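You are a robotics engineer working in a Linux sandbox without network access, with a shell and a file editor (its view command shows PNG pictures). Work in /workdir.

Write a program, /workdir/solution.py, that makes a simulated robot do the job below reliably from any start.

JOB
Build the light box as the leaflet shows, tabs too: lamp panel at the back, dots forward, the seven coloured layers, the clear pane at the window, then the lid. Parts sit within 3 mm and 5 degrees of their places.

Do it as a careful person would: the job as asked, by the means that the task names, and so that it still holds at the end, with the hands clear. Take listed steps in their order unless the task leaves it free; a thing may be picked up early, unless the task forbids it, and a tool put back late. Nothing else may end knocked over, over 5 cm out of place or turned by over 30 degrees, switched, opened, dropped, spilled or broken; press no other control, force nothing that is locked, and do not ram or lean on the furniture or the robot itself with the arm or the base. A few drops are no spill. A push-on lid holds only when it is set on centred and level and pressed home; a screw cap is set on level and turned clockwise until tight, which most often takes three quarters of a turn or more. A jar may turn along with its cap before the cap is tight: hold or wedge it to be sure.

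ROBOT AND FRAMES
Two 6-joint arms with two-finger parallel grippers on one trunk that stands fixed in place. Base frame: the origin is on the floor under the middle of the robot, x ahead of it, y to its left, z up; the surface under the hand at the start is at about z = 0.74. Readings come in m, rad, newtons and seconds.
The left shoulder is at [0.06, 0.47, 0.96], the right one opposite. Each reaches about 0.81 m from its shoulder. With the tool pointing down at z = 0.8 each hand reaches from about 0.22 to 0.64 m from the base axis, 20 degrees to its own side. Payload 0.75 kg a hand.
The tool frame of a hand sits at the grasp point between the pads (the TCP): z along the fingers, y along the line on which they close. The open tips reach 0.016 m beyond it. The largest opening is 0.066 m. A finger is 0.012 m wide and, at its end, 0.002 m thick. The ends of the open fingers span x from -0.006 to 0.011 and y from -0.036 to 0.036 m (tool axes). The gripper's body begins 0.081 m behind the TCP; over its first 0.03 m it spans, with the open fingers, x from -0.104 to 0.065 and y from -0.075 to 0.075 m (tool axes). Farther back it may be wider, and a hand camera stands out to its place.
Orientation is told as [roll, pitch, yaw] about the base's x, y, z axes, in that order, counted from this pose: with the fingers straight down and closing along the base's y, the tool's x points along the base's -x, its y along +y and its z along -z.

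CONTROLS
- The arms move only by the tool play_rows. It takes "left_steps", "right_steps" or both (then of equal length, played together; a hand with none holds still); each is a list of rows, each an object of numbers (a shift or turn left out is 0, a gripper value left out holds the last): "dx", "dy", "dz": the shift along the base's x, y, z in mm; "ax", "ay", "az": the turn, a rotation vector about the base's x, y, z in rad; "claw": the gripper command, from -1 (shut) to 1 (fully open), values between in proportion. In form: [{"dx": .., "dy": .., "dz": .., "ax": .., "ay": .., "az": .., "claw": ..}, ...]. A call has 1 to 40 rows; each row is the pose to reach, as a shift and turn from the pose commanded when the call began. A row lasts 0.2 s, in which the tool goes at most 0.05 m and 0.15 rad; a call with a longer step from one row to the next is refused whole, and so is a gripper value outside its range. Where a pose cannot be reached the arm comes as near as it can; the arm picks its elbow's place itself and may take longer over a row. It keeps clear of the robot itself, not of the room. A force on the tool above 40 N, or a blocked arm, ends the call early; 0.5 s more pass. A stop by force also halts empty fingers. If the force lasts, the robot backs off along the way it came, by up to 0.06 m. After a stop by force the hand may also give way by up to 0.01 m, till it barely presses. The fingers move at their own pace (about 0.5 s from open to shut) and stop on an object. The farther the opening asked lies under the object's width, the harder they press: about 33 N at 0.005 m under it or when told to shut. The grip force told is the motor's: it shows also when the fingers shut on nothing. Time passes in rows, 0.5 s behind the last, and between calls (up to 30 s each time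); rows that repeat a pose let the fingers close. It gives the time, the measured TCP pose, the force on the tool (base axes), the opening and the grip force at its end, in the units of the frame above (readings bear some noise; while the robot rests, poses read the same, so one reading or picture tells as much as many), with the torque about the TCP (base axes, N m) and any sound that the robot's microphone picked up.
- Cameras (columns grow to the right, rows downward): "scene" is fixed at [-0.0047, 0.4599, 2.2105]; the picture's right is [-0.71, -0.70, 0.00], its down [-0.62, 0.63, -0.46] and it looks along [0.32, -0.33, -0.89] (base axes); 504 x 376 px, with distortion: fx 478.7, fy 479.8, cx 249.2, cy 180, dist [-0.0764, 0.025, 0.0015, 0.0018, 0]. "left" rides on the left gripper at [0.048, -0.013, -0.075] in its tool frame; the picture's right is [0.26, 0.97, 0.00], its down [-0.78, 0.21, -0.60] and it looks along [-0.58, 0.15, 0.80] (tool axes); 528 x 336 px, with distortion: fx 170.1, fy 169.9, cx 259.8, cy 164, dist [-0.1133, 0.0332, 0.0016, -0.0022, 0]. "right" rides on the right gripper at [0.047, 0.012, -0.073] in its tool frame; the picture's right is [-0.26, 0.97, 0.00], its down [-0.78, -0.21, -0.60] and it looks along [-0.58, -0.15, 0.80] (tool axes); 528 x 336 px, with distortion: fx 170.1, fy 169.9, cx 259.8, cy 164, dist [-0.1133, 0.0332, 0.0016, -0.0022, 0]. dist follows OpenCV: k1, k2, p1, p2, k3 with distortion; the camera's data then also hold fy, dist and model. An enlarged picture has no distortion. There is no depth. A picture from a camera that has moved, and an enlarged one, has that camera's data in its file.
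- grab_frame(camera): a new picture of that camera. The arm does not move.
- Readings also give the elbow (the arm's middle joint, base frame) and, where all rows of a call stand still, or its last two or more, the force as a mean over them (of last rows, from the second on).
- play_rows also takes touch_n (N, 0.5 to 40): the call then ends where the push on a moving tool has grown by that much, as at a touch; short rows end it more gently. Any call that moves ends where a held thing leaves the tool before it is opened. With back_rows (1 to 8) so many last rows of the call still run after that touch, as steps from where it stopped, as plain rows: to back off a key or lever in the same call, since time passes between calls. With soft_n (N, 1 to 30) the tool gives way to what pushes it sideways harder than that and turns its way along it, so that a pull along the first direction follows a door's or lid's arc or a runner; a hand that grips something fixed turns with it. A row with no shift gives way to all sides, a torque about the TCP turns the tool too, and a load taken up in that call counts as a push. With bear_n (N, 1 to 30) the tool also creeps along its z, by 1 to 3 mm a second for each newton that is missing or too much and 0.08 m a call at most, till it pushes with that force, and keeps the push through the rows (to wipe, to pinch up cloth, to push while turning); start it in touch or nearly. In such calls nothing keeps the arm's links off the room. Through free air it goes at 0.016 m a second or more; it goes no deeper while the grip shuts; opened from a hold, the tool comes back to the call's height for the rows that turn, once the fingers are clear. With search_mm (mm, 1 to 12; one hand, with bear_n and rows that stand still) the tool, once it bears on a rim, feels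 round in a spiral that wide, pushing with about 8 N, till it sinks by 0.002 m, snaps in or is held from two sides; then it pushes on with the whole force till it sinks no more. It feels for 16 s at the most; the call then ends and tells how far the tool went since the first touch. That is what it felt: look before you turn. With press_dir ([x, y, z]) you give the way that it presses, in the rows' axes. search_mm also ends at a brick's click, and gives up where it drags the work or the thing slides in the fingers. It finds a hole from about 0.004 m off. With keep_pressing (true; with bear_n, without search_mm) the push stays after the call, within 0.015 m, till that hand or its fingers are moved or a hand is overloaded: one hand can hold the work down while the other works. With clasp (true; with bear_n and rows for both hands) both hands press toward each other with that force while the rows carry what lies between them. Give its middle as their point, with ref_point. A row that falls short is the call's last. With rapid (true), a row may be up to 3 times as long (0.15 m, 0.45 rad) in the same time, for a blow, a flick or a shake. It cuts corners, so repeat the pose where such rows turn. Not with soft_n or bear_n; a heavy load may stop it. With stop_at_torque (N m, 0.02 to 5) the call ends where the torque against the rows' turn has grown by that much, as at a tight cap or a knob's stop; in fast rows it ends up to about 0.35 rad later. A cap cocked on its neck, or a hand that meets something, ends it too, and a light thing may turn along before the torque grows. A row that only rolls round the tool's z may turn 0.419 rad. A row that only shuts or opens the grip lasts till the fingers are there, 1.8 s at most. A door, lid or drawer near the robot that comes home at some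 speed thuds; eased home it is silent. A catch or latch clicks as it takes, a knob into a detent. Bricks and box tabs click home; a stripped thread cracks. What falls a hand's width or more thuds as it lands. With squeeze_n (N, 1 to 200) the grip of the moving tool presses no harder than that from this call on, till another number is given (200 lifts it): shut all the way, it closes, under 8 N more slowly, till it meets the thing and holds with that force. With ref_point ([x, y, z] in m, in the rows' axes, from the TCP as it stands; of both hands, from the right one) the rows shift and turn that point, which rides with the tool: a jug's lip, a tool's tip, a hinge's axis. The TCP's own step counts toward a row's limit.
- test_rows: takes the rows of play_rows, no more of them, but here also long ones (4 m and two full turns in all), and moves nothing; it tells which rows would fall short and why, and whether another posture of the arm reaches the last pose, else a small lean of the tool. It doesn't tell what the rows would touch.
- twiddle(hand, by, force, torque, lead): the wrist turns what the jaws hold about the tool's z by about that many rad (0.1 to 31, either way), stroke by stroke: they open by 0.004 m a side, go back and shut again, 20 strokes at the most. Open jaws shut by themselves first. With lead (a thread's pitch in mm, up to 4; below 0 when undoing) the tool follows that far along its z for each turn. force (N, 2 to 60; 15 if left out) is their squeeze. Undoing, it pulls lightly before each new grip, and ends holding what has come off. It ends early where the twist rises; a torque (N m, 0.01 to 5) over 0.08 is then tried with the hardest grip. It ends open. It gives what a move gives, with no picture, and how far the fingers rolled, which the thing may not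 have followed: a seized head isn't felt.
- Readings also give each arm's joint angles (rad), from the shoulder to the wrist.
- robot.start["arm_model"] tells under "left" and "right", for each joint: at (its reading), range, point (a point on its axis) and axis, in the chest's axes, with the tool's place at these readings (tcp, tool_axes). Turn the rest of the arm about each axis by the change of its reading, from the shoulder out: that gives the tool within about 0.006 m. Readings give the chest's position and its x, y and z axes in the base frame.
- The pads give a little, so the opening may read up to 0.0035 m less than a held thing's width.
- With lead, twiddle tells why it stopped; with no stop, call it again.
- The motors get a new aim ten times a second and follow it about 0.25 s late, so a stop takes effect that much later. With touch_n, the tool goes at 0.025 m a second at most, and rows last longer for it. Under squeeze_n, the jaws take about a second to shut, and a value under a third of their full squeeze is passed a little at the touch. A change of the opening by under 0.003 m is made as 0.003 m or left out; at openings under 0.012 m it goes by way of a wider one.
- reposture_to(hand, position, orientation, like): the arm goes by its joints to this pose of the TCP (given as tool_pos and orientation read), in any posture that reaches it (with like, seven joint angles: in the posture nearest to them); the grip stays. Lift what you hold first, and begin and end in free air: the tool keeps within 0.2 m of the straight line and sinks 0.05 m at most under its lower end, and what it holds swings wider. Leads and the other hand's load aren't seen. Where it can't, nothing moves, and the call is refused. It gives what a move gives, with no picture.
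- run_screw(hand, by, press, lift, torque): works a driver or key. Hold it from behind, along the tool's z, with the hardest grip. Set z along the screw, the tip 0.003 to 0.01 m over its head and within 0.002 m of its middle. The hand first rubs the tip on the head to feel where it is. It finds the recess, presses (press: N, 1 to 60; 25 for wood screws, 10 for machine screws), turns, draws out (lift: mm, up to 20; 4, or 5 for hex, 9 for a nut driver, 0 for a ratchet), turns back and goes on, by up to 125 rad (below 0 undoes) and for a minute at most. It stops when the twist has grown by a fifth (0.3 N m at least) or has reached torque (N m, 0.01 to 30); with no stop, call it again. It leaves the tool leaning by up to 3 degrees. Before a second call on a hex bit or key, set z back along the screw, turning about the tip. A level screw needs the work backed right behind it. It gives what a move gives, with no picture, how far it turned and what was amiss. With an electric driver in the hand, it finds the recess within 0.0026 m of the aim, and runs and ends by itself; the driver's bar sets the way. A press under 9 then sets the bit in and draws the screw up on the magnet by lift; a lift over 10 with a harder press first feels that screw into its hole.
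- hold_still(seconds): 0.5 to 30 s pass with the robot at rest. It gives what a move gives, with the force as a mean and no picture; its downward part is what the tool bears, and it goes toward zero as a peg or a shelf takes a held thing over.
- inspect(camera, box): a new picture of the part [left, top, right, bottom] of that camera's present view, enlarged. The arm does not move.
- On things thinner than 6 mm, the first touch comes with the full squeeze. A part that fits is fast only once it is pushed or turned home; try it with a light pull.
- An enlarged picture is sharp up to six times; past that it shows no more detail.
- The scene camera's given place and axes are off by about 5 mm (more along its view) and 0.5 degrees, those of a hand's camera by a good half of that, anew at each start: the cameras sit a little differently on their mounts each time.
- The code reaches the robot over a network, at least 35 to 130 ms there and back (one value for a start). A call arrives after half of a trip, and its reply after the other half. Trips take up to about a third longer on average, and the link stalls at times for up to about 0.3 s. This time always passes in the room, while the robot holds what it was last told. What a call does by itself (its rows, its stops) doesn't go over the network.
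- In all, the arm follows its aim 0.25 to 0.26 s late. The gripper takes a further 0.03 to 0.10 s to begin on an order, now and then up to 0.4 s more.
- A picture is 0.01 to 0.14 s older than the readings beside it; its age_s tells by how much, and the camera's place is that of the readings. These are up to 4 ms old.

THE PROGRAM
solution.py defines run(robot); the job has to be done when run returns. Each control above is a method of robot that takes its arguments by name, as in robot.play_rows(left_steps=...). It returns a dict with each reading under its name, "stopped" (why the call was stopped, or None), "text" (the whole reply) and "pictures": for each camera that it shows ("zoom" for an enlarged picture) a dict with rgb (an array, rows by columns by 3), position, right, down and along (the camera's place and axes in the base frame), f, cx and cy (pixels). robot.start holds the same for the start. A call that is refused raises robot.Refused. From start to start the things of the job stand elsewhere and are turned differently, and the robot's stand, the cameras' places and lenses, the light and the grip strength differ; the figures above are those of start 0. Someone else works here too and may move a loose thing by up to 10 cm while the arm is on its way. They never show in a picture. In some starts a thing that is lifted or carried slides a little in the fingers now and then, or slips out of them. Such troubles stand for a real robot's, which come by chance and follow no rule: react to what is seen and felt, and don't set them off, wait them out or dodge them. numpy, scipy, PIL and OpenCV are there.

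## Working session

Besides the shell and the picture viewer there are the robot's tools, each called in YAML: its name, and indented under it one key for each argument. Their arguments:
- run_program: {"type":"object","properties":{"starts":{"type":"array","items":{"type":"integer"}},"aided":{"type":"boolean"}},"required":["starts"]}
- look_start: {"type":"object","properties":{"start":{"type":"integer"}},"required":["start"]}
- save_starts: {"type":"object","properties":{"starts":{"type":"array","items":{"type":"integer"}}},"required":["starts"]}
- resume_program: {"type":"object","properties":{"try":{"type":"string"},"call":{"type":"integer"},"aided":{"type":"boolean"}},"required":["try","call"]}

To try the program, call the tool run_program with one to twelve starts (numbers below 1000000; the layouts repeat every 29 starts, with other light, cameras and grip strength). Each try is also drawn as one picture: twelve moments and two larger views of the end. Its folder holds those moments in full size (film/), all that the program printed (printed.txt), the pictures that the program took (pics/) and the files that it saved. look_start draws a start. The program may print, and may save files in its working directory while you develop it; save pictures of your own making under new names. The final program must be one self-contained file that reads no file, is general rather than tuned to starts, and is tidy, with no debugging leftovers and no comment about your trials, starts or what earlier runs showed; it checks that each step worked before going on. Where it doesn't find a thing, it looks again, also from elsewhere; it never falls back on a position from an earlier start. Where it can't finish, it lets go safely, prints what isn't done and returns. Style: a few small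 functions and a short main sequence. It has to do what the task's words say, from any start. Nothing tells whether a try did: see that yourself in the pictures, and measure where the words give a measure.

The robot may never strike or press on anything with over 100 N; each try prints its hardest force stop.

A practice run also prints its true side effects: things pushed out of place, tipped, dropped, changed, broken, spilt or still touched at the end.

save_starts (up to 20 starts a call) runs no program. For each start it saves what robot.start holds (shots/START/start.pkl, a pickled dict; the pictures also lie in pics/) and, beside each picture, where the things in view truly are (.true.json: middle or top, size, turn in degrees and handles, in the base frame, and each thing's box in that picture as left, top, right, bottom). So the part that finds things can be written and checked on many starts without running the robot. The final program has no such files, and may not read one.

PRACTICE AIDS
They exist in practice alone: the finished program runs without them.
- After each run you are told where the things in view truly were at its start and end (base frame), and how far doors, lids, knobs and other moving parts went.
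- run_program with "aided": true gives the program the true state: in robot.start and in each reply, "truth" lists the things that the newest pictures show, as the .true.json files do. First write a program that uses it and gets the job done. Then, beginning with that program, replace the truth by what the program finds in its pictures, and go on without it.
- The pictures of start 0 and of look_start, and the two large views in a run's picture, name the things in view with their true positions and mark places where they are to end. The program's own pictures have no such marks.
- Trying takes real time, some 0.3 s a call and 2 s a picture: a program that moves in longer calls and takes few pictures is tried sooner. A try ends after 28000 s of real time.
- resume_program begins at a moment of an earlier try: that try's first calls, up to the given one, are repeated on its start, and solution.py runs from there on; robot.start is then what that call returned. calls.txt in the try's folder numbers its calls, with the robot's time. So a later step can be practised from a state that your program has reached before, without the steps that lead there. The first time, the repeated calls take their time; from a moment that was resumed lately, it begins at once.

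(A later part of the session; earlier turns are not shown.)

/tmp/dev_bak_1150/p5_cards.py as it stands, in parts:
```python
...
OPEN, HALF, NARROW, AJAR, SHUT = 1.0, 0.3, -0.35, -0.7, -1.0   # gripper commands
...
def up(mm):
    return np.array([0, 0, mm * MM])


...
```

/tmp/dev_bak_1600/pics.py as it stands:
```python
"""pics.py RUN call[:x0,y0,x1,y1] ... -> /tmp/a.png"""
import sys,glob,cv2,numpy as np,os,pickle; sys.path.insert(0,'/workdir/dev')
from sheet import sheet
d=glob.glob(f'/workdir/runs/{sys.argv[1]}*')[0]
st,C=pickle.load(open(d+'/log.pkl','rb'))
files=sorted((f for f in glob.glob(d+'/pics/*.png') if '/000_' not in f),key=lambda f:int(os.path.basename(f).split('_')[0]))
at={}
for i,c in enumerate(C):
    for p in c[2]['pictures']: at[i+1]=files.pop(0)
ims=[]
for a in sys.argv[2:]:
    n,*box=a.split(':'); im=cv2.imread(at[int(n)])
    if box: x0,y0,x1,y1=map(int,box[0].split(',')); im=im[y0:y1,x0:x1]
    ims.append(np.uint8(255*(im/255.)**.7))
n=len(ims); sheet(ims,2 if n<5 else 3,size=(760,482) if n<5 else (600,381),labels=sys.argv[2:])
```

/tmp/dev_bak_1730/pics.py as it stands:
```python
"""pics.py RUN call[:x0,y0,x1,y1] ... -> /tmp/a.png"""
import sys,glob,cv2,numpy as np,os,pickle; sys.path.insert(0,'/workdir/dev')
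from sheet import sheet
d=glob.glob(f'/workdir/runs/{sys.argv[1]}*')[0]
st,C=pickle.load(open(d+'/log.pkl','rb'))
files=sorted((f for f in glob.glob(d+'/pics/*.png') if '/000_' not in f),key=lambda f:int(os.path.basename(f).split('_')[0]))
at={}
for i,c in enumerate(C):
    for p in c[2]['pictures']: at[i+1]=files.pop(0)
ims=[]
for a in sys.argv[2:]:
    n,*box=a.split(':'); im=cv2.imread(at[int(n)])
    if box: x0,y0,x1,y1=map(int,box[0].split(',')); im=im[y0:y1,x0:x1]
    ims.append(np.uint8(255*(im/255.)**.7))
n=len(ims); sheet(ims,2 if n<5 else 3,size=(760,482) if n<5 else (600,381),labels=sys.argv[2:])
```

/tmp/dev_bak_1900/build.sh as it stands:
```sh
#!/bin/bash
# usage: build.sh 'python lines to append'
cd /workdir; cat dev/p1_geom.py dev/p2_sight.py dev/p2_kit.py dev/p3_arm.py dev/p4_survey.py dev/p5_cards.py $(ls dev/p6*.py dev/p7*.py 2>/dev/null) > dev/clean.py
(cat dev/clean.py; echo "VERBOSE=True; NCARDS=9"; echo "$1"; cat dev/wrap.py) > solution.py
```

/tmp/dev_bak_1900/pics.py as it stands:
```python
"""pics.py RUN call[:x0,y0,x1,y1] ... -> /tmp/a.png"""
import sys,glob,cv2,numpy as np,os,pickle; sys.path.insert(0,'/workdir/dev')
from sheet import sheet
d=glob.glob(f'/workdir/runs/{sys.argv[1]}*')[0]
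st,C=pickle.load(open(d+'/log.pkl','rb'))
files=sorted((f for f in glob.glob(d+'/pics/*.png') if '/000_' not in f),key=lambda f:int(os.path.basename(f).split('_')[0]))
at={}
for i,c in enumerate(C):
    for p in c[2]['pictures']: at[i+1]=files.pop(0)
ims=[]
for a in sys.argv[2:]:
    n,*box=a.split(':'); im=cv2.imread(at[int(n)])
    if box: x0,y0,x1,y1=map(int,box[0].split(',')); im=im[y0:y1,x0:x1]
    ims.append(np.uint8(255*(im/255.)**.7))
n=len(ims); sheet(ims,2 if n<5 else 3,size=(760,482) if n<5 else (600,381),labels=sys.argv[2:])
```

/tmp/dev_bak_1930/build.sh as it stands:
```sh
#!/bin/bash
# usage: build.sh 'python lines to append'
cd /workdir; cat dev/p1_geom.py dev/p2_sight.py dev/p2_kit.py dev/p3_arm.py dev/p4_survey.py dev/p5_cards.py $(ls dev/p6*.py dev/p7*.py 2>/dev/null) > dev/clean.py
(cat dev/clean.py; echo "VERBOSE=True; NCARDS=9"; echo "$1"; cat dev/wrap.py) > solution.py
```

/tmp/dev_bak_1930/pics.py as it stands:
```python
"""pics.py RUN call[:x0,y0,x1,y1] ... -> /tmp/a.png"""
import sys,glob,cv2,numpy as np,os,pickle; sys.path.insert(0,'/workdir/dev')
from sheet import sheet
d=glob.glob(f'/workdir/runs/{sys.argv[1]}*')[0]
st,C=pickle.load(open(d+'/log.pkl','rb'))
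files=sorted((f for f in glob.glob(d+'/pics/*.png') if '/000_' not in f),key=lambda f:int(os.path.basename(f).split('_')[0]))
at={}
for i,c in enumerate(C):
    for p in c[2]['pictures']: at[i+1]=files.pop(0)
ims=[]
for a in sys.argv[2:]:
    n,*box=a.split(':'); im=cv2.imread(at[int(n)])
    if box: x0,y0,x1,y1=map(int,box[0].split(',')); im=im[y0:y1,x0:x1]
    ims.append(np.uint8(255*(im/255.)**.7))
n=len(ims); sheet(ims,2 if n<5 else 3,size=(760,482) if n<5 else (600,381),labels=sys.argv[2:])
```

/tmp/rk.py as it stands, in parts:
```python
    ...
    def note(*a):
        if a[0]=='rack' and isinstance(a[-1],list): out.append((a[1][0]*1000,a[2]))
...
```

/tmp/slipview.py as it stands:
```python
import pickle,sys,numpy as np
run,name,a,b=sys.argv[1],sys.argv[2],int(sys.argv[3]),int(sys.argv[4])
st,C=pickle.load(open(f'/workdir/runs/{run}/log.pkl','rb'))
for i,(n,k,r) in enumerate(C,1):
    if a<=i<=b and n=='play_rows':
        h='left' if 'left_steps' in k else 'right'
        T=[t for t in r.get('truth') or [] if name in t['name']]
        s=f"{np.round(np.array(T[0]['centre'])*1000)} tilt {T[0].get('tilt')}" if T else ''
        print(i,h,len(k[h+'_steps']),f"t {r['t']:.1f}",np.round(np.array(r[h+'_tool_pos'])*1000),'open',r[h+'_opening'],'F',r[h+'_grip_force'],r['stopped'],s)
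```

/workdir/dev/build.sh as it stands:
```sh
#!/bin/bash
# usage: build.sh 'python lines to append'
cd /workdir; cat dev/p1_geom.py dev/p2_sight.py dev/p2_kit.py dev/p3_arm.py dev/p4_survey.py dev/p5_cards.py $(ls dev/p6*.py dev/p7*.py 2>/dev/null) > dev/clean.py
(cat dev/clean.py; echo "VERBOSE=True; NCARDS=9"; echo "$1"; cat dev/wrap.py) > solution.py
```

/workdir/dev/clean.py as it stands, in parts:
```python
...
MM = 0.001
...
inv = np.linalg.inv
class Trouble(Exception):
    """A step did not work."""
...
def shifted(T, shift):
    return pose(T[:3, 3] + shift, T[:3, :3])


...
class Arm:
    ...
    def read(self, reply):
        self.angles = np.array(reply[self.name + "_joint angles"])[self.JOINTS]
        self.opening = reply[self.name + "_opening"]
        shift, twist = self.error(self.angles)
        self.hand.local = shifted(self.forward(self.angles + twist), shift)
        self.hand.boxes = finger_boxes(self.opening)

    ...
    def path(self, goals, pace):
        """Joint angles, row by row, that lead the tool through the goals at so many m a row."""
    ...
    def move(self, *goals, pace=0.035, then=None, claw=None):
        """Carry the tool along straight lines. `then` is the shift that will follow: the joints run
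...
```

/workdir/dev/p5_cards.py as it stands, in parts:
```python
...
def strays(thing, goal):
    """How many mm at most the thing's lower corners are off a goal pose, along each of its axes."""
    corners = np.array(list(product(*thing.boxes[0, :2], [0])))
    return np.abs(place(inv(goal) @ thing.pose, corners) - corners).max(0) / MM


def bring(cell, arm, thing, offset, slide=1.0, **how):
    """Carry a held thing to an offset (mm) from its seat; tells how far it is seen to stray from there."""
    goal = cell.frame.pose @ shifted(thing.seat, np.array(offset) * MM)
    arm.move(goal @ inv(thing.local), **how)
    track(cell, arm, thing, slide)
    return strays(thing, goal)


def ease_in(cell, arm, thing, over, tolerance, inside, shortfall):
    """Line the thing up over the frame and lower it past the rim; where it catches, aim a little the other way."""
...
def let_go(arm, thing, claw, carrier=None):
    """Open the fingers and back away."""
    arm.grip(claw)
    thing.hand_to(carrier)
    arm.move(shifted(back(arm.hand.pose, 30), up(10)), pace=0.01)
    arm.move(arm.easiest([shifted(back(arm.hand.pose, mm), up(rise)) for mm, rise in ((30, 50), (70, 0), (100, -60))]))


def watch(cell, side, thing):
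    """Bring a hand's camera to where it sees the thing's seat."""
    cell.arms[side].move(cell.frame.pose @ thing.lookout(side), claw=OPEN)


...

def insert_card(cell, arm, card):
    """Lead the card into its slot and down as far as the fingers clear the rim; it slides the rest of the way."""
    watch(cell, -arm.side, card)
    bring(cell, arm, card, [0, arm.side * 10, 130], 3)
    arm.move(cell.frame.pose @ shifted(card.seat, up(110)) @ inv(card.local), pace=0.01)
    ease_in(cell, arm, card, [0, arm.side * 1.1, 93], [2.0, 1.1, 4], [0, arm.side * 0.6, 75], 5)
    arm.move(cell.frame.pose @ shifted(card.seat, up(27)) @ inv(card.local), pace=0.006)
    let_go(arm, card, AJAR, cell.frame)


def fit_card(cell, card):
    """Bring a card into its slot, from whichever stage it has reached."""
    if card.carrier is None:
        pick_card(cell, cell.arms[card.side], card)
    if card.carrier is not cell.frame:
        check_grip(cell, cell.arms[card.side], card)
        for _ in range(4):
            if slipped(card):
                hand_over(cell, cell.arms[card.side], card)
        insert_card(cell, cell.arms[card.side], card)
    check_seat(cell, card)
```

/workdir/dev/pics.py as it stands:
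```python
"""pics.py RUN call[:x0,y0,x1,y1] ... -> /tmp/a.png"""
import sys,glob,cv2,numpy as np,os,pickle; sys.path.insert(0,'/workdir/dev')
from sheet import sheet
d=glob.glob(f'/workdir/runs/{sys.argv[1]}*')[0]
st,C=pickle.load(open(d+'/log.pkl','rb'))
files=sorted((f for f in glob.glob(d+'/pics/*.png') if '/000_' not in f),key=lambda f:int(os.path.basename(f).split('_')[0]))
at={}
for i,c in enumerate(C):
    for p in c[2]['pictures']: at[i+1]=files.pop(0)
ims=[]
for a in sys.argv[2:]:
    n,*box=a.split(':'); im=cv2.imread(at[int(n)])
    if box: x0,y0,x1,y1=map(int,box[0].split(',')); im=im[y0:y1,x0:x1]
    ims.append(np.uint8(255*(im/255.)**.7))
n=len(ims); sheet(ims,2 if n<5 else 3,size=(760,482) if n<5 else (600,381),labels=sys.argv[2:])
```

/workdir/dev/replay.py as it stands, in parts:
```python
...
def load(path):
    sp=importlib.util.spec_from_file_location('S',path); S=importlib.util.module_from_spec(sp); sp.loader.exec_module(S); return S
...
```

View /tmp/a.png

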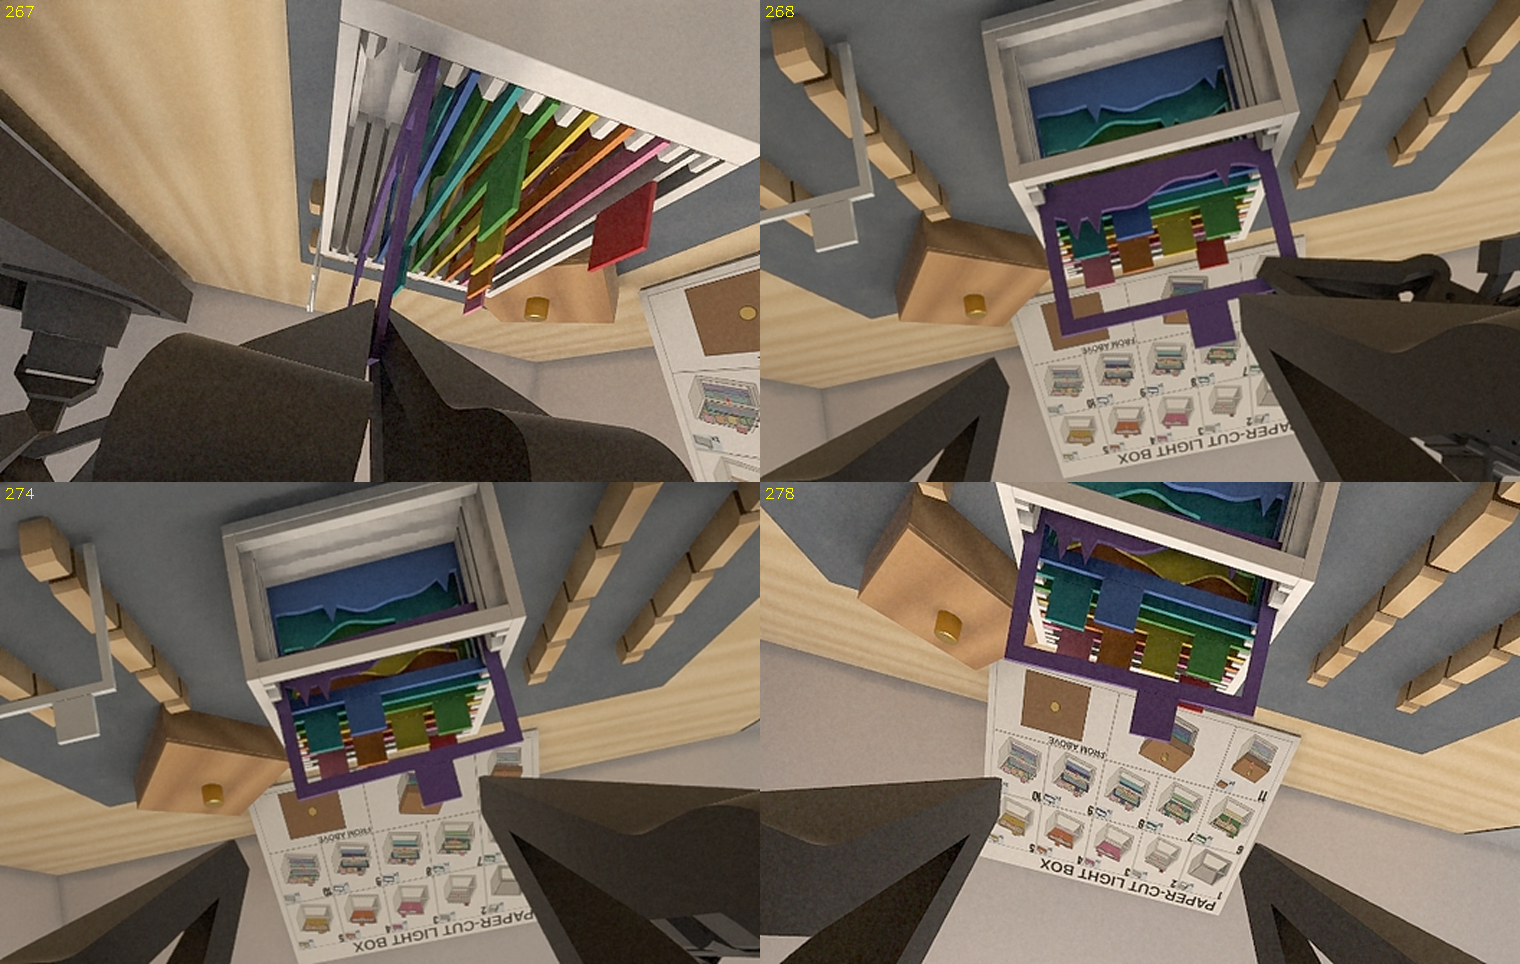

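```bash
cd /workdir; cat > /tmp/jam.py <<'E'
import glob,sys,pickle,numpy as np
def rows(prefixes):
    out=[]
    for d in sorted(sum((glob.glob(f'/workdir/runs/{a}*') for a in prefixes),[])):
        try: st,C=pickle.load(open(d+'/log.pkl','rb'))
        except Exception: continue
        for i in range(1,len(C)):
            n,k,r=C[i]
            if n!='play_rows': continue
            h='left' if 'left_steps' in k else 'right'
            if k[h+'_steps'][0].get('claw')!=-0.7: continue
            n0,k0,r0=C[i-1]
            if n0!='play_rows' or h+'_steps' not in k0: continue
            j=max(a for a in range(i-1) if C[a][0]=='play_rows' and h+'_steps' in C[a][1]); rb=C[j][2]
            T=[t for t in r0.get('truth') or [] if 'foot_top_z' in t and any(a in t['name'] for a in('layer','pane')) and t['centre'][2]>0.815]
            if not T: continue
            t=T[0]; dz=k0[h+'_steps'][-1]['dz']; got=(r0[h+'_tool_pos'][2]-rb[h+'_tool_pos'][2])*1000
            out.append((d[14:],i,h,t['name'][:6],round(t['centre'][2]*1000-809),round((t['foot_top_z'][1]-t['foot_top_z'][0])*1000-107),round(got-dz,1),r0[h+'_ft_force'][2]-rb[h+'_ft_force'][2]))
    return out
if __name__=='__main__':
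    for name,p in (('corner',['02','030','031','032','045','048']),('deep',['056','057','058'])+tuple() ,('new',sys.argv[1:])):
        R=rows(p)
        if not R: continue
        A=np.array([r[4:] for r in R],float)
        print(name,len(R),'shortfall pct',np.percentile(A[:,2],[50,90,99,100]).round(1),'span',np.percentile(A[:,1],[50,90,99,100]),'dF',np.percentile(A[:,3],[50,90,99,100]).round(1))
        for r in sorted(R,key=lambda r:-r[6])[:7]: print('   ',r[:7],round(r[7],1))
E
python /tmp/jam.py
```

```text
corner 587 shortfall pct [0.7 2.3 4.3 6.7] span [0. 1. 2. 3.] dF [0.1 1.4 3.  5.1]
    ('026_start30', 287, 'right', 'teal l', 26, 0, 6.7) 1.2
    ('022_start92', 137, 'left', 'yellow', 20, 0, 6.0) 2.1
    ('027_start87', 315, 'left', 'purple', 28, 0, 6.0) 3.1
    ('045_start211', 190, 'left', 'yellow', 28, 0, 5.3) 1.1
    ('032_start162', 268, 'left', 'purple', 32, 1, 5.2) 5.1
    ('032_start152', 153, 'left', 'yellow', 33, 1, 4.6) 2.8
    ('022_start88', 204, 'left', 'teal l', 24, 0, 4.2) 1.9
deep 185 shortfall pct [ 0.4  2.2  4.1 25.7] span [0. 1. 2. 7.] dF [ 0.2  1.6  2.4 21.9]
    ('058_start214', 269, 'left', 'purple', 55, 7, 25.7) 21.9
    ('056_start213', 203, 'right', 'green ', 32, 1, 4.9) 1.4
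    ('057_start116', 39, 'left', 'white ', 25, 0, 4.0) 1.8
    ('057_start234', 81, 'right', 'pink l', 29, 0, 3.3) 0.3
    ('057_start196', 49, 'left', 'white ', 29, 1, 3.2) 3.2
    ('058_start261', 72, 'right', 'pink l', 30, 0, 3.2) 1.2
    ('056_start213', 103, 'right', 'pink l', 32, 0, 3.1) 2.2
```

```bash
cd /workdir; grep -n "green" runs/058_start306/notes.txt | grep -v "find\|poor" | cut -c1-220 | head; python /tmp/slipview.py 058_start306 green 145 158; python dev/pics.py 058_start306 153 156 157 2>&1 | tail -1
```

```text
77:[147] take green 0.8
78:[153] swings green [  2.5  -0.8   0.4  -0.8 185.4   9.2] [1.0, 1.0, 1.0, 1.0, 0.39, 0.42, 0.29, 0.37, 0.41, 0.53]
79:[153] grip green False [  2.5  -0.8   0.4  -0.8 185.4   9.2] [1.0]
86:[157] TROUBLE the green layer is not where the hand should hold it
91:[169] swings green [  1.2  -0.6   1.2  -0.8 242.5   7.6] [0.98, 1.0, 1.0, 1.0, 0.4, 0.54, 0.31, 0.31, 0.52, 0.58]
92:[169] grip green True [  1.2  -0.6   1.2  -0.8 242.5   7.6] [1.0]
93:[172] near green [  2.1  -0.6   1.5  -6.4 245.8  10.6] [-130.3  -18.1   -3.8] 1.0
94:[175] near green [  2.   -1.4   1.3  -1.6 239.8   0.9] [ 3.1 36.8 15.5] 0.87
95:[177] near green [  1.9  -1.6   1.   -1.6 241.1  -0.8] [-0.3 21.9 11.1] 0.89
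96:[179] near green [  1.9  -1.7   1.3  -0.8 238.8  -0.4] [ 0.2  0.2 -0.5] 0.82
145 right 5 t 184.1 [ 509. -233.  840.] open 0.0215 F 0.1 None [ 500. -175.  801.] tilt 0
147 right 3 t 186.0 [ 511. -233.  840.] open 0.0008 F 28.8 None [ 501. -175.  801.] tilt 1
148 right 5 t 187.5 [ 510. -232.  870.] open 0.001 F 28.7 None [ 501. -179.  820.] tilt 11
149 right 6 t 189.3 [ 495. -231. 1020.] open 0.001 F 29.1 None [ 490. -177.  968.] tilt 10
150 left 23 t 194.5 [336.  47. 974.] open 0.066 F 0.1 None [ 490. -177.  971.] tilt 10
151 right 6 t 196.2 [ 499.  -76. 1020.] open 0.001 F 28.9 None [494. -22. 969.] tilt 11
154 left 2 t 198.1 [340.  51. 970.] open 0.066 F 0.0 None [494. -22. 969.] tilt 11
155 right 3 t 199.2 [501. -42. 978.] open 0.001 F 28.7 None [495.  10. 924.] tilt 14
158 left 4 t 201.4 [ 342.   50. 1009.] open 0.066 F 0.0 None [496.  10. 925.] tilt 14
```

```bash
cd /workdir; cat dev/p2_sight.py | sed -n 1,260p
```

```text
# ---------------------------------------------------------------- things and pictures

class Thing:
    """A rigid thing, posed in the frame of its carrier. Its boxes and lines are given in mm."""

    def __init__(self, name, boxes=(), lines=(), local=np.eye(4), carrier=None):
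        self.name, self.local, self.carrier = name, local, carrier
        self.boxes = np.reshape(boxes, (-1, 3, 2)) * MM
        points, ways = along(np.reshape(lines, (-1, 2, 3)) * MM)
        self.points, self.ways = (np.r_[a, b] for a, b in zip(creases(self.boxes), (points, ways)))

    @property
    def pose(self):
        return self.local if self.carrier is None else self.carrier.pose @ self.local

    def hand_to(self, carrier):
        self.local = self.pose if carrier is None else inv(carrier.pose) @ self.pose
        self.carrier = carrier

    def rides_on(self, other):
        return self is other or self.carrier is not None and self.carrier.rides_on(other)

    def hides(self, points, eye):
        """Which of the points this thing hides from an eye."""
        if not len(self.boxes):
            return np.zeros(len(points), bool)
        home = inv(self.pose)
        points = place(home, points).astype(np.float32)
        rays = (place(home, eye) - points + 1e-9).astype(np.float32)
        enter, leave = np.float32(0), np.float32(1)
        for k in range(3):
            a, b = ((np.float32(self.boxes[:, k, end] + margin) - points[:, k, None]) / rays[:, k, None]
                    for end, margin in ((0, 3e-5), (1, -3e-5)))
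            enter, leave = np.maximum(enter, np.minimum(a, b)), np.minimum(leave, np.maximum(a, b))
        return (leave > enter).any(1)


def along(lines, step=2.5 * MM):
    """Points spread over lines, and the lines' ways there."""
    points, ways = [np.empty((0, 3))], [np.empty((0, 3))]
    for a, b in lines:
        length = np.linalg.norm(b - a)
        n = int(length / step + 0.05)
        points.append(a + np.outer(np.arange(n) + 0.5, b - a) / max(n, 1))
        ways.append(np.tile((b - a) / length, (n, 1)))
    return np.concatenate(points), np.concatenate(ways)


def creases(boxes):
    """Points on those edges of boxes that are edges of their union, too."""
    corners = np.array(list(product((0, 1), repeat=3)))
    points, ways = along([box[range(3), [a, b]] for box in boxes for a in corners for b in corners
                          if (b >= a).all() and (b - a).sum() == 1])
    around = points[:, None, None] + (corners[:, None] - 0.5) * 2e-4
    filled = ((around > boxes[..., 0]) & (around < boxes[..., 1])).all(3).any(2).sum(1)
    keep = (filled == 2) | (filled == 6)
    return points[keep], ways[keep]


class View:
    """An enlarged picture, with the thing that stands for its camera."""

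    def __init__(self, picture, camera):
        self.camera, self.f, self.centre = camera, picture["f"], np.array([picture["cx"], picture["cy"]])
        rgb = picture["rgb"].astype(np.float32)
        self.rgb = cv2.GaussianBlur(rgb * np.float32(200 / max(np.percentile(rgb.max(2), 97), 90)), (0, 0), 0.7)
        self.size = np.array(rgb.shape[1::-1])

    def project(self, points):
        seen = place(inv(self.camera.pose), points)
        return seen[..., :2] / np.maximum(seen[..., 2:], 1e-3) * self.f + self.centre

    def shows(self, points, things):
        pixels = self.project(points)
        shown = ((pixels > 3) & (pixels < self.size - 4)).all(1)
        for thing in things:
            shown[shown] = ~thing.hides(points[shown], self.camera.pose[:3, 3])
        return shown

    def outline(self, things, blinds):
        """The things' edge points that this view should show: owners, points and ways, in their own frames."""
        found = []
        for thing in things:
            points = place(thing.pose, thing.points)
            index = np.flatnonzero(self.shows(points, things + blinds))
            index = np.random.default_rng(0).permutation(index)
            cells = np.c_[self.project(points[index]) // 6, np.abs(thing.ways[index]).argmax(1)]
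            index = index[np.unique(cells, axis=0, return_index=True)[1]]
            found.append((thing, thing.points[index], thing.ways[index]))
        return found

    def linearise(self, outline, loose):
        """Where the outline's points fall, their normals, and how they shift as the loose things are nudged."""
        points = np.concatenate([place(thing.pose, p) for thing, p, _ in outline])
        ways = np.concatenate([w @ thing.pose[:3, :3].T for thing, _, w in outline])
        axes, seen = self.camera.pose[:3, :3], place(inv(self.camera.pose), points)
        slopes = (axes.T[:2] - (seen[:, :2] / seen[:, 2:])[..., None] * axes[:, 2]) * self.f / seen[:, 2:, None]
        normals = np.einsum("nij,nj->ni", slopes, ways)[:, ::-1] * [-1, 1]
        blocks = []
        for mover in loose:
            share = np.concatenate([np.full(len(p), int(thing.rides_on(mover)) - self.camera.rides_on(mover))
                                    for thing, p, _ in outline])
            base = mover.pose[:3, :3] @ mover.local[:3, :3].T
            swing = np.cross((points - mover.pose[:3, 3])[:, None], slopes)
            blocks.append(share[:, None, None] * np.concatenate([slopes @ base, swing @ base], 2))
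        return self.project(points), normals / np.linalg.norm(normals, axis=1)[:, None], np.concatenate(blocks, 2)

    @cached_property
    def hues(self):
        """log(red / green) and log(blue / green) of each pixel, balanced so that the dark greys have none."""
        logs = np.log(self.rgb + 2)
        hues = logs[..., [0, 2]] - logs[..., 1:2]
        grey = np.abs(hues).max(2) < 0.3
        if grey.any():
            hues -= np.median(hues[grey & (logs[..., 1] <= np.percentile(logs[grey, 1], 60))], 0)
        return hues

    @cached_property
    def distances(self):
        """For twelve directions, each pixel's distance from the nearest edge that runs that way."""
        smooth = cv2.GaussianBlur(self.rgb, (0, 0), 0.7)
        gx, gy = cv2.Sobel(smooth, cv2.CV_32F, 1, 0), cv2.Sobel(smooth, cv2.CV_32F, 0, 1)
        best = (gx ** 2 + gy ** 2).argmax(2)[..., None]
        gx, gy = (np.take_along_axis(g, best, 2)[..., 0] for g in (gx, gy))
        edges = cv2.Canny(gx.astype(np.int16), gy.astype(np.int16), 18, 40, L2gradient=True) > 0
        sector = np.arctan2(gy, gx) * 12 / np.pi
        maps = [cv2.distanceTransform(np.uint8(~edges | (np.abs((sector - k + 6) % 12 - 6) > 0.95)), cv2.DIST_L2, 3)
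                for k in range(12)]
        return np.pad(maps, ((0, 0), (1, 1), (1, 1)), constant_values=5)

    def offsets(self, pixels, normals, reach):
        """How far along its normal the nearest clear edge lies from each pixel; nan where there is none."""
        steps = np.arange(-reach - 1, reach + 1.1, 0.5)
        profile = 0
        for k in range(-2, 3):
            at = np.float32((pixels + k * normals[:, ::-1] * [-1, 1])[:, None] + steps[:, None] * normals[:, None])
            profile = profile + cv2.remap(self.rgb, at, None, cv2.INTER_LINEAR, borderMode=cv2.BORDER_REPLICATE) / 5
        slope = np.linalg.norm(profile[:, 2:] - profile[:, :-2], axis=2)
        before, here, after, steps = slope[:, :-2], slope[:, 1:-1], slope[:, 2:], steps[2:-2]
        merit = ((here >= before) & (here > after) & (here > 6)) * np.minimum(here, 25) * np.exp(-(steps / reach) ** 2)
        exact = steps + 0.25 * (before - after) / np.minimum(before - 2 * here + after, -1e-6)
        return np.where(merit.any(1), exact[range(len(pixels)), merit.argmax(1)], np.nan)


class Camera(Thing):
    def __init__(self, robot, name, carrier=None):
        self.robot, self.lens = robot, robot.start["pictures"][name]
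        axes = Rotation.from_matrix(np.transpose([self.lens[key] for key in ("right", "down", "along")]))
        super().__init__(name, local=pose(self.lens["position"], axes.as_matrix()))
        self.hand_to(carrier)

    def look(self, box):
        return View(self.robot.inspect(camera=self.name, box=box)["pictures"]["zoom"], self)

    def look_at(self, middle, reach):
        """A view of the space within reach of a middle."""
        lens, (k1, k2) = self.lens, self.lens["dist"][:2]
        seen = place(inv(self.pose), middle + np.array(list(product((-1, 0, 1), repeat=3))) * reach)
        rays = (seen[:, :2] / np.maximum(seen[:, 2:], 0.01)).clip(-1.6, 1.6)
        radii = (rays ** 2).sum(1, keepdims=True)
        pixels = rays * (1 + k1 * radii + k2 * radii ** 2) * lens["f"] + [lens["cx"], lens["cy"]]
        size = np.array(lens["rgb"].shape[1::-1])
        return self.look([int(b) for b in np.r_[pixels.min(0).clip(0, size - 20), pixels.max(0).clip(20, size)]])


# ---------------------------------------------------------------- fitting things to pictures

def doubt(shift, tilt):
    """A matrix that turns unit noise into likely nudges of so many mm and degrees."""
    return np.diag(np.r_[np.broadcast_to(shift, 3) * MM, np.radians(np.broadcast_to(tilt, 3))])


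def about(pivot):
    """Put before a doubt, this lets it turn a thing about a pivot, given from the thing's origin."""
    return np.block([[np.eye(3), np.cross(pivot, np.eye(3)).T], [np.zeros((3, 3)), np.eye(3)]])


def seek(views, things, mover, spread, blinds=()):
    """Nudge the mover, anywhere within its doubt, so that the things' edges best meet those of the pictures."""
    rng, parts = np.random.default_rng(0), []
    for view in views:
        pixels, normals, shifts = view.linearise(view.outline(things, list(blinds)), [mover])
        some = rng.permutation(np.flatnonzero(np.abs(shifts).sum((1, 2))))[:300]
        sector = np.round(np.arctan2(normals[some, 1], normals[some, 0]) * 12 / np.pi).astype(int) % 12
        parts.append((view, np.float32(pixels[some] + 1.5), sector, np.float32(shifts[some] @ spread)))
    shifts = np.concatenate([part[3] for part in parts]).reshape(-1, spread.shape[1])
    if len(shifts) < 20:
        return
    gains, modes = np.linalg.eigh(shifts.T @ shifts / len(shifts))
    gains, best = np.sqrt(np.maximum(gains, 1e-6)), np.zeros((1, len(gains)))
    for width in (100, 12, 6, 3, 1.5, 0.7):
        steps = rng.normal(size=(2500, len(gains))) * np.minimum(min(1.2, 0.2 * width), width / gains)
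        trials = np.r_[best, best[rng.integers(len(best), size=len(steps))] + steps @ modes.T]
        cost = 0.012 * (trials ** 2).sum(1)
        for view, pixels, sector, shift in parts:
            x, y = ((pixels[:, k] + np.float32(trials) @ shift[:, k].T).astype(np.int32).clip(0, view.size[k] + 1)
                    for k in (0, 1))
            cost += np.minimum(view.distances[sector, y, x], min(2 + width, 14)).sum(1) * 2 / len(shifts)
        best = trials[np.argsort(cost)[:int(min(10 + 4 * width, 60))]]
    mover.local = nudge(mover.local, spread @ best[0])


def refine(views, things, spreads, blinds=(), priors=None):
    """Fit the poses of the loose things to the pictures' edges, each within its doubt of its prior pose."""
    priors = {**{mover: mover.local for mover in spreads}, **(priors or {})}
    stiffness = block_diag(*(inv(s @ s.T + 1e-10 * np.eye(6)) for s in spreads.values()))
    for reach in (4, 3, 2, 2):
        if reach != 2:
            outlines = [view.outline(things, list(blinds)) for view in views]
        rows, misses = [np.empty((0, len(stiffness)))], [np.empty(0)]
        for view, outline in zip(views, outlines):
            pixels, normals, shifts = view.linearise(outline, spreads)
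            if len(pixels):
                offsets = view.offsets(pixels, normals, reach)
                rows.append(np.einsum("ni,nij->nj", normals, shifts)[np.isfinite(offsets)])
                misses.append(offsets[np.isfinite(offsets)])
        rows, misses, step = np.concatenate(rows), np.concatenate(misses), np.zeros(len(stiffness))
        pull = stiffness @ np.concatenate([gap(mover.local, priors[mover]) for mover in spreads])
        for _ in range(4):
            weighed = rows.T * 0.5 / (1 + ((misses - rows @ step) / (0.3 * reach)) ** 2)
            step = np.linalg.solve(weighed @ rows + stiffness, weighed @ misses + pull)
        for mover, part in zip(spreads, step.reshape(-1, 6)):
            mover.local = nudge(mover.local, part)


def support(views, things, blinds=()):
    """The share of the things' edges that the pictures show where they should be."""
    hits = []
    for view in views:
        pixels, normals, _ = view.linearise(view.outline(things, list(blinds)), things[:1])
        hits += list(np.abs(view.offsets(pixels, normals, 2)) < 1) if len(pixels) else []
    return sum(hits) / max(len(hits), 25)


def locate(views, things, mover, spread, blinds=()):
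    """Pose the mover so that the things fit the views; the blinds are things that may hide them."""
    prior = mover.local
    seek(views, things, mover, spread, blinds)
    refine(views, things, {mover: spread}, blinds, {mover: prior})


def match(views, things, mover, spread, blinds, enough):
    """Locate the mover, ever more widely till the last view supports it well; tells whether it does enough."""
    guess, fits = mover.local, [(enough, None)]
    for widen, again in product((1, 2.5, 6), (False, True)):
        mover.local = mover.local if again else guess
        locate(views, things, mover, spread * (1 if again else widen), blinds)
        fits.append((support(views[-1:], things, blinds) - 0.01 * (len(fits) - 1), mover.local))
        if fits[-1][0] > enough + 0.12:
            break
        note("  poor", mover.name, widen, gap(guess, mover.local), float(fits[-1][0]))
    best = max(fits, key=lambda fit: fit[0])[1]
    mover.local = guess if best is None else best
    return best is not None
```

```bash
cd /workdir; python - <<'E'
p='dev/p5_cards.py'; s=open(p).read()
old=s[s.index("def insert_card"):s.index("def fit_card")]
new='''def slide_down(cell, arm, card):
    """Lower a card in its slot as far as the fingers clear the rim; where it jams, draw it back and try again."""
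    goal, sag = cell.frame.pose @ shifted(card.seat, up(27)), arm.sag
    for _ in range(4):
        arm.move(goal @ inv(card.local), pace=0.006)
        if strays(card, goal)[2] < 10:
            return
        note("JAM", strays(card, goal) / 1000)
        arm.sag = sag
        bring(cell, arm, card, up(75) / MM, 2, then=up(-10), pace=0.006)
    raise Trouble(f"the {card.name} jams in its slot")


def insert_card(cell, arm, card):
    """Lead the card most of the way into its slot and let it slide home."""
    watch(cell, -arm.side, card)
    bring(cell, arm, card, [0, arm.side * 10, 130], 3)
    arm.move(cell.frame.pose @ shifted(card.seat, up(110)) @ inv(card.local), pace=0.01)
    ease_in(cell, arm, card, [0, arm.side * 1.1, 93], [2.0, 1.1, 4], [0, arm.side * 0.6, 75], 5)
    slide_down(cell, arm, card)
    let_go(arm, card, AJAR, cell.frame)


'''
s=s.replace(old,new).replace("up(75) / MM","[0, 0, 75]")
open(p,'w').write(s)
E
cat > /tmp/exp_jam.py <<'E'
_slide = slide_down
def slide_down(cell, arm, card):
    k = len(cell.done); odd = int(abs(arm.robot.start['left_tool_pos'][0]) * 1e4) % 2
    b = [3, 3, -3, -3, 2, 2, -2, -2, 4][k] * (1 if odd else -1)
    goal, sag = cell.frame.pose @ shifted(card.seat, [0, arm.side * b * MM, 0.027]), arm.sag
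    mid = cell.frame.pose @ shifted(card.seat, [0, arm.side * b * MM, 0.068])
    arm.move(mid @ inv(card.local), goal @ inv(card.local), pace=0.006)
    note("BIAS", card.name[:5], arm.name, float(b), strays(card, goal) / 1000)
    if strays(card, goal)[2] >= 10:
        arm.sag = sag
        bring(cell, arm, card, [0, 0, 75], 2, then=up(-10), pace=0.006)
        _slide(cell, arm, card)
def fit_lid(cell, lid): pass
E
dev/build.sh "VERBOSE=False
$(cat /tmp/exp_jam.py)"; python -c "import solution"
```

```text
(no output)
```

run_program:
  starts: [214,262,263]
  aided: true

```text
start 214: the program ran to its end; ended at 435 s after 317 calls; force stops 0; side effects: none; picture: runs/059_start214/film.png
truly, at the start (base frame, m): clear pane middle [0.432, -0.175, 0.801], turned -90.0 degrees; purple landscape layer middle [0.492, 0.235, 0.801], turned -90.0 degrees; blue landscape layer middle [0.465, -0.175, 0.801], turned -90.0 degrees; teal landscape layer middle [0.452, 0.235, 0.801], turned -90.0 degrees; green landscape layer middle [0.502, -0.175, 0.801], turned -90.0 degrees; yellow landscape layer middle [0.572, 0.235, 0.801], turned -90.0 degrees; orange landscape layer middle [0.532, 0.235, 0.801], turned -90.0 degrees; pink landscape layer middle [0.537, -0.175, 0.801], turned -90.0 degrees; white lamp panel middle [0.612, 0.235, 0.801], turned -90.0 degrees; wooden light box lid middle [0.66, -0.16, 0.776], turned 137.0 degrees; white light box frame middle [0.495, 0.03, 0.794], turned -90.0 degrees; teal box lid flap middle [0.6, 0.914, 0.741], turned to 0.0 degrees (shut 90.0, open 0.0); teal box right lid wing middle [0.501, 1.005, 0.741], turned to 0.0 degrees (shut 90.0, open 0.0)
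truly, at the end (base frame, m): clear pane middle [0.451, 0.03, 0.809], turned -90.0 degrees; purple landscape layer middle [0.462, 0.03, 0.809], turned -90.0 degrees; blue landscape layer middle [0.473, 0.03, 0.809], turned -90.0 degrees; teal landscape layer middle [0.483, 0.031, 0.809], turned -90.0 degrees; green landscape layer middle [0.495, 0.03, 0.809], turned -90.0 degrees; yellow landscape layer middle [0.505, 0.03, 0.809], turned -90.0 degrees; orange landscape layer middle [0.517, 0.03, 0.809], turned -90.0 degrees; pink landscape layer middle [0.528, 0.031, 0.809], turned -90.0 degrees; white lamp panel middle [0.539, 0.03, 0.809], turned -90.0 degrees; wooden light box lid middle [0.66, -0.16, 0.776], turned 137.0 degrees
truly, parts that move: teal box lid flap turns from 90 (shut) to 0 (open) degrees: 0 at the start, 0 to 0 on the way, 0 at the end; teal box right lid wing turns from 90 (shut) to 0 (open) degrees: 0 at the start, 0 to 0 on the way, 0 at the end
Not in place: lid
cpu 58 t 435.4 calls 317 pics 134

start 262: the program ran to its end; ended at 455 s after 335 calls; force stops 0; side effects: none; picture: runs/059_start262/film.png
truly, at the start (base frame, m): clear pane middle [0.432, -0.175, 0.801], turned -90.0 degrees; purple landscape layer middle [0.492, 0.235, 0.801], turned -90.0 degrees; blue landscape layer middle [0.465, -0.175, 0.801], turned -90.0 degrees; teal landscape layer middle [0.452, 0.235, 0.801], turned -90.0 degrees; green landscape layer middle [0.502, -0.175, 0.801], turned -90.0 degrees; yellow landscape layer middle [0.572, 0.235, 0.801], turned -90.0 degrees; orange landscape layer middle [0.532, 0.235, 0.801], turned -90.0 degrees; pink landscape layer middle [0.537, -0.175, 0.801], turned -90.0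 degrees; white lamp panel middle [0.612, 0.235, 0.801], turned -90.0 degrees; wooden light box lid middle [0.635, -0.175, 0.776], turned -90.0 degrees; white light box frame middle [0.495, 0.03, 0.794], turned -90.0 degrees
truly, at the end (base frame, m): clear pane middle [0.451, 0.031, 0.809], turned -90.0 degrees; purple landscape layer middle [0.462, 0.03, 0.809], turned -90.0 degrees; blue landscape layer middle [0.473, 0.03, 0.809], turned -90.0 degrees; teal landscape layer middle [0.484, 0.031, 0.809], turned -90.0 degrees; green landscape layer middle [0.495, 0.03, 0.809], turned -90.0 degrees; yellow landscape layer middle [0.506, 0.031, 0.809], turned -90.0 degrees; orange landscape layer middle [0.517, 0.03, 0.809], turned -90.0 degrees; pink landscape layer middle [0.529, 0.03, 0.809], turned -90.0 degrees; white lamp panel middle [0.539, 0.03, 0.809], turned -90.0 degrees; wooden light box lid middle [0.635, -0.175, 0.776], turned -90.0 degrees
Not in place: lid
cpu 59 t 455.3 calls 335 pics 146

start 263: the program ran to its end; ended at 469 s after 362 calls; force stops 0; side effects: none; picture: runs/059_start263/film.png
truly, at the start (base frame, m): clear pane middle [0.432, -0.275, 0.801], turned -90.0 degrees; purple landscape layer middle [0.492, 0.135, 0.801], turned -90.0 degrees; blue landscape layer middle [0.465, -0.275, 0.801], turned -90.0 degrees; teal landscape layer middle [0.452, 0.135, 0.801], turned -90.0 degrees; green landscape layer middle [0.502, -0.275, 0.801], turned -90.0 degrees; yellow landscape layer middle [0.572, 0.135, 0.801], turned -90.0 degrees; orange landscape layer middle [0.532, 0.135, 0.801], turned -90.0 degrees; pink landscape layer middle [0.537, -0.275, 0.801], turned -90.0 degrees; white lamp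 panel middle [0.612, 0.135, 0.801], turned -90.0 degrees; wooden light box lid middle [0.662, -0.195, 0.776], turned -99.0 degrees; teal box lid flap middle [0.6, 0.814, 0.741], turned to 0.0 degrees (shut 90.0, open 0.0); teal box right lid wing middle [0.5, 0.906, 0.741], turned to 0.0 degrees (shut 90.0, open 0.0); white light box frame middle [0.495, -0.07, 0.794], turned -90.0 degrees; teal box lid middle [0.6, 0.909, 0.741], turned to 0.0 degrees (shut 90.0, open 0.0)
truly, at the end (base frame, m): clear pane middle [0.451, -0.07, 0.809], turned -90.0 degrees; purple landscape layer middle [0.462, -0.069, 0.809], turned -90.0 degrees; blue landscape layer middle [0.474, -0.07, 0.809], turned -90.0 degrees; teal landscape layer middle [0.484, -0.07, 0.809], turned -90.0 degrees; green landscape layer middle [0.496, -0.07, 0.809], turned -90.0 degrees; yellow landscape layer middle [0.507, -0.07, 0.809], turned -90.0 degrees; orange landscape layer middle [0.517, -0.07, 0.809], turned -90.0 degrees; pink landscape layer middle [0.528, -0.07, 0.809], turned -90.0 degrees; white lamp panel middle [0.539, -0.071, 0.809], turned -90.0 degrees; wooden light box lid middle [0.662, -0.195, 0.776], turned -99.0 degrees
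truly, parts that move: teal box lid flap turns from 90 (shut) to 0 (open) degrees: 0 at the start, 0 to 0 on the way, 0 at the end; teal box right lid wing turns from 90 (shut) to 0 (open) degrees: 0 at the start, 0 to 0 on the way, 0 at the end; teal box lid turns from 90 (shut) to 0 (open) degrees: 0 at the start, 0 to 0 on the way, 0 at the end
Not in place: lid
cpu 66 t 468.6 calls 362 pics 163
```

```bash
cd /workdir; grep -h "BIAS\|JAM\|TROUBLE" runs/059*/notes.txt | sort -k5,5n | awk '{$1="";print}' | cut -c1-100; python - <<'E'
import sys; sys.path.insert(0,'/tmp'); sys.argv=['x']
import jam
for r in jam.rows(['059']): print(r[0][5:],r[2],r[3],r[4:7],round(r[7],1),end=' | ')
E
```

```text
 BIAS clear right -4.0 [0.9 2.9 2.2]
 BIAS clear right -4.0 [0.7 3. 0.3]
 BIAS orang left -3.0 [0.8 1.9 0.3]
 BIAS yello left -3.0 [1. 1.7 1.4]
 BIAS lamp left -3.0 [0.5 2. 0.3]
 BIAS lamp left -3.0 [1.2 2.2 1.4]
 BIAS pink right -3.0 [2.4 2.3 0.1]
 BIAS pink right -3.0 [2.1 2.4 0.7]
 BIAS green right -2.0 [0.1 2.8 0.9]
 BIAS green right -2.0 [0.4 1.9 0.4]
 BIAS teal left -2.0 [0.2 0.8 0.4]
 BIAS blue right -2.0 [0.3 3.3 1.4]
 BIAS teal left -2.0 [0.5 2. 0.5]
 BIAS purpl left -2.0 [1.3 1. 2.3]
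 BIAS green right 2.0 [0.5 1.3 3.9]
 BIAS teal left 2.0 [0.4 1.6 0.9]
 BIAS blue right 2.0 [1.6 1.5 1.2]
 BIAS blue right 2.0 [1.3 1.7 3.3]
 BIAS purpl left 2.0 [0.9 1.9 1.9]
 BIAS purpl left 2.0 [2. 1.3 4.2]
 BIAS orang left 3.0 [0.7 2.8 1.4]
 BIAS orang left 3.0 [1. 3. 5.2]
 BIAS yello left 3.0 [2.3 3.5 4. ]
 BIAS yello left 3.0 [2.2 2.8 4.2]
 BIAS lamp left 3.0 [0.8 2.5 3.2]
 BIAS pink right 3.0 [0.5 1.9 2.5]
 BIAS clear right 4.0 [1.9 3.2 3.8]
tart214 left white  (30, 1, 1.3) -0.1 | tart214 right pink l (31, 2, 4.0) 1.0 | tart214 left orange (28, 0, -0.4) -0.9 | tart214 left yellow (29, 0, 2.7) 2.3 | tart214 right green  (31, 2, 3.7) 0.8 | tart214 left teal l (30, 1, 0.2) 0.2 | tart214 right blue l (26, 1, -0.9) 0.6 | tart214 left purple (30, 0, 1.9) 1.8 | tart214 right clear  (32, 0, 4.3) 3.0 | tart262 left white  (28, 0, 1.1) 1.8 | tart262 right pink l (28, 1, 0.4) 0.3 | tart262 left orange (30, 1, 1.7) 0.7 | tart262 left yellow (31, 1, 2.9) 1.4 | tart262 right green  (27, 0, 0.7) 0.0 | tart262 left teal l (27, 0, 0.0) -1.3 | tart262 right blue l (29, 0, 1.7) 0.8 | tart262 left purple (29, 1, 1.1) 1.2 | tart262 right clear  (25, 2, -0.9) -0.2 | tart263 left white  (29, 1, 0.2) 1.3 | tart263 right pink l (27, 0, -0.1) 0.5 | tart263 left orange (32, 2, 5.1) 3.2 | tart263 left yellow (33, 2, 4.0) 3.5 | tart263 right green  (27, 1, -0.1) -1.1 | tart263 left teal l (29, 0, 0.5) 1.9 | tart263 right blue l (31, 1, 4.0) 1.5 | tart263 left purple (31, 2, 2.2) 0.0 | tart263 right clear  (28, 1, 1.0) 0.3 | 
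```

```bash
cd /workdir; cat > solution.py <<'E'
def show(r):
    T=[t for t in r.get('truth') or [] if any(a in t['name'] for a in ('purple','frame'))]
    print(r['left_tool_pos'],r['left_ft_force'],r['stopped'],[(t['centre'],t['tilt'],t['foot_top_z']) for t in T])
def run(robot):
    show(robot.start)
    show(robot.play_rows(left_steps=[dict(dz=27+4*k) for k in range(7)]+[dict(dz=51)]))
    show(robot.play_rows(left_steps=[dict(dz=-5.5*k,dy=-1) for k in range(1,10)]+[dict(dz=-50,dy=-1)]))
    show(robot.play_rows(left_steps=[dict(claw=-0.7)]*3))
E
grep -n "^269\|^ *269" runs/058_start214/calls.txt | cut -c1-150
```

```text
269:269 359.0 s play_rows
```

resume_program:
  try: "058_start214"
  call: 269
  aided: true

```text
start 214: the program ran to its end; ended at 366 s after 3 calls; force stops 0; side effects: none; picture: runs/060_start214/film.png
truly, at the start (base frame, m): clear pane middle [0.432, -0.175, 0.801], turned -90.0 degrees; purple landscape layer middle [0.492, 0.235, 0.801], turned -90.0 degrees; blue landscape layer middle [0.465, -0.175, 0.801], turned -90.0 degrees; teal landscape layer middle [0.452, 0.235, 0.801], turned -90.0 degrees; green landscape layer middle [0.502, -0.175, 0.801], turned -90.0 degrees; yellow landscape layer middle [0.572, 0.235, 0.801], turned -90.0 degrees; orange landscape layer middle [0.532, 0.235, 0.801], turned -90.0 degrees; pink landscape layer middle [0.537, -0.175, 0.801], turned -90.0 degrees; white lamp panel middle [0.612, 0.235, 0.801], turned -90.0 degrees; wooden light box lid middle [0.66, -0.16, 0.776], turned 137.0 degrees; white light box frame middle [0.495, 0.03, 0.794], turned -90.0 degrees; teal box lid flap middle [0.6, 0.914, 0.741], turned to 0.0 degrees (shut 90.0, open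 0.0); teal box right lid wing middle [0.501, 1.005, 0.741], turned to 0.0 degrees (shut 90.0, open 0.0)
truly, at the end (base frame, m): clear pane middle [0.432, -0.175, 0.801], turned -90.0 degrees; purple landscape layer middle [0.461, 0.031, 0.809], turned -90.0 degrees; blue landscape layer middle [0.472, 0.031, 0.809], turned -90.0 degrees; teal landscape layer middle [0.483, 0.031, 0.809], turned -90.0 degrees; green landscape layer middle [0.494, 0.031, 0.809], turned -90.0 degrees; yellow landscape layer middle [0.505, 0.031, 0.809], turned -90.0 degrees; orange landscape layer middle [0.517, 0.031, 0.809], turned -90.0 degrees; pink landscape layer middle [0.528, 0.031, 0.809], turned -90.0 degrees; white lamp panel middle [0.538, 0.031, 0.809], turned -90.0 degrees; wooden light box lid middle [0.66, -0.16, 0.776], turned 137.0 degrees; white light box frame middle [0.494, 0.031, 0.794], turned -90.0 degrees; slate project board middle [0.565, 0.03, 0.755], turned -90.0 degrees; light box leaflet middle [0.875, 0.046, 0.873], turned -90.0 degrees
truly, parts that move: teal box lid flap turns from 90 (shut) to 0 (open) degrees: 0 at the start, 0 to 0 on the way, 0 at the end; teal box right lid wing turns from 90 (shut) to 0 (open) degrees: 0 at the start, 0 to 0 on the way, 0 at the end
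[0.4711, 0.0899, 0.8937] [-12.9, 14.4, 26.4] None [([0.465, 0.032, 0.864], 5, [0.807, 0.921]), ([0.495, 0.03, 0.794], 0, [0.748, 0.841])]
[0.4614, 0.0908, 0.8979] [1.7, -2.4, -8.6] None [([0.458, 0.034, 0.864], 1, [0.81, 0.918]), ([0.492, 0.034, 0.794], 0, [0.748, 0.841])]
[0.4699, 0.0888, 0.8952] [-12.5, 14.8, 27.4] None [([0.463, 0.032, 0.864], 4, [0.809, 0.919]), ([0.494, 0.032, 0.794], 0, [0.748, 0.841])]
[0.469, 0.0884, 0.8961] [-1.2, -0.1, 1.0] None [([0.461, 0.031, 0.809], 0, [0.756, 0.863]), ([0.494, 0.031, 0.794], 0, [0.748, 0.841])]
```

```bash
cd /workdir; cat > solution.py <<'E'
def show(r):
    T=[t for t in r.get('truth') or [] if any(a in t['name'] for a in ('purple','frame'))]
    print(r['left_tool_pos'],r['left_ft_force'],r['stopped'],[(t['centre'],t['tilt'],t['foot_top_z']) for t in T])
def run(robot):
    show(robot.play_rows(left_steps=[dict(dz=27+3*k) for k in range(5)]+[dict(dz=39)]))
    show(robot.play_rows(left_steps=[dict(claw=-0.7)]*3))
    show(robot.play_rows(left_steps=[dict(claw=-1)]*3))
    show(robot.play_rows(left_steps=[dict(dz=4*k) for k in range(1,9)]))
    show(robot.play_rows(left_steps=[dict(dz=4*k) for k in range(1,4)]))
E
```

```text
(no output)
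```

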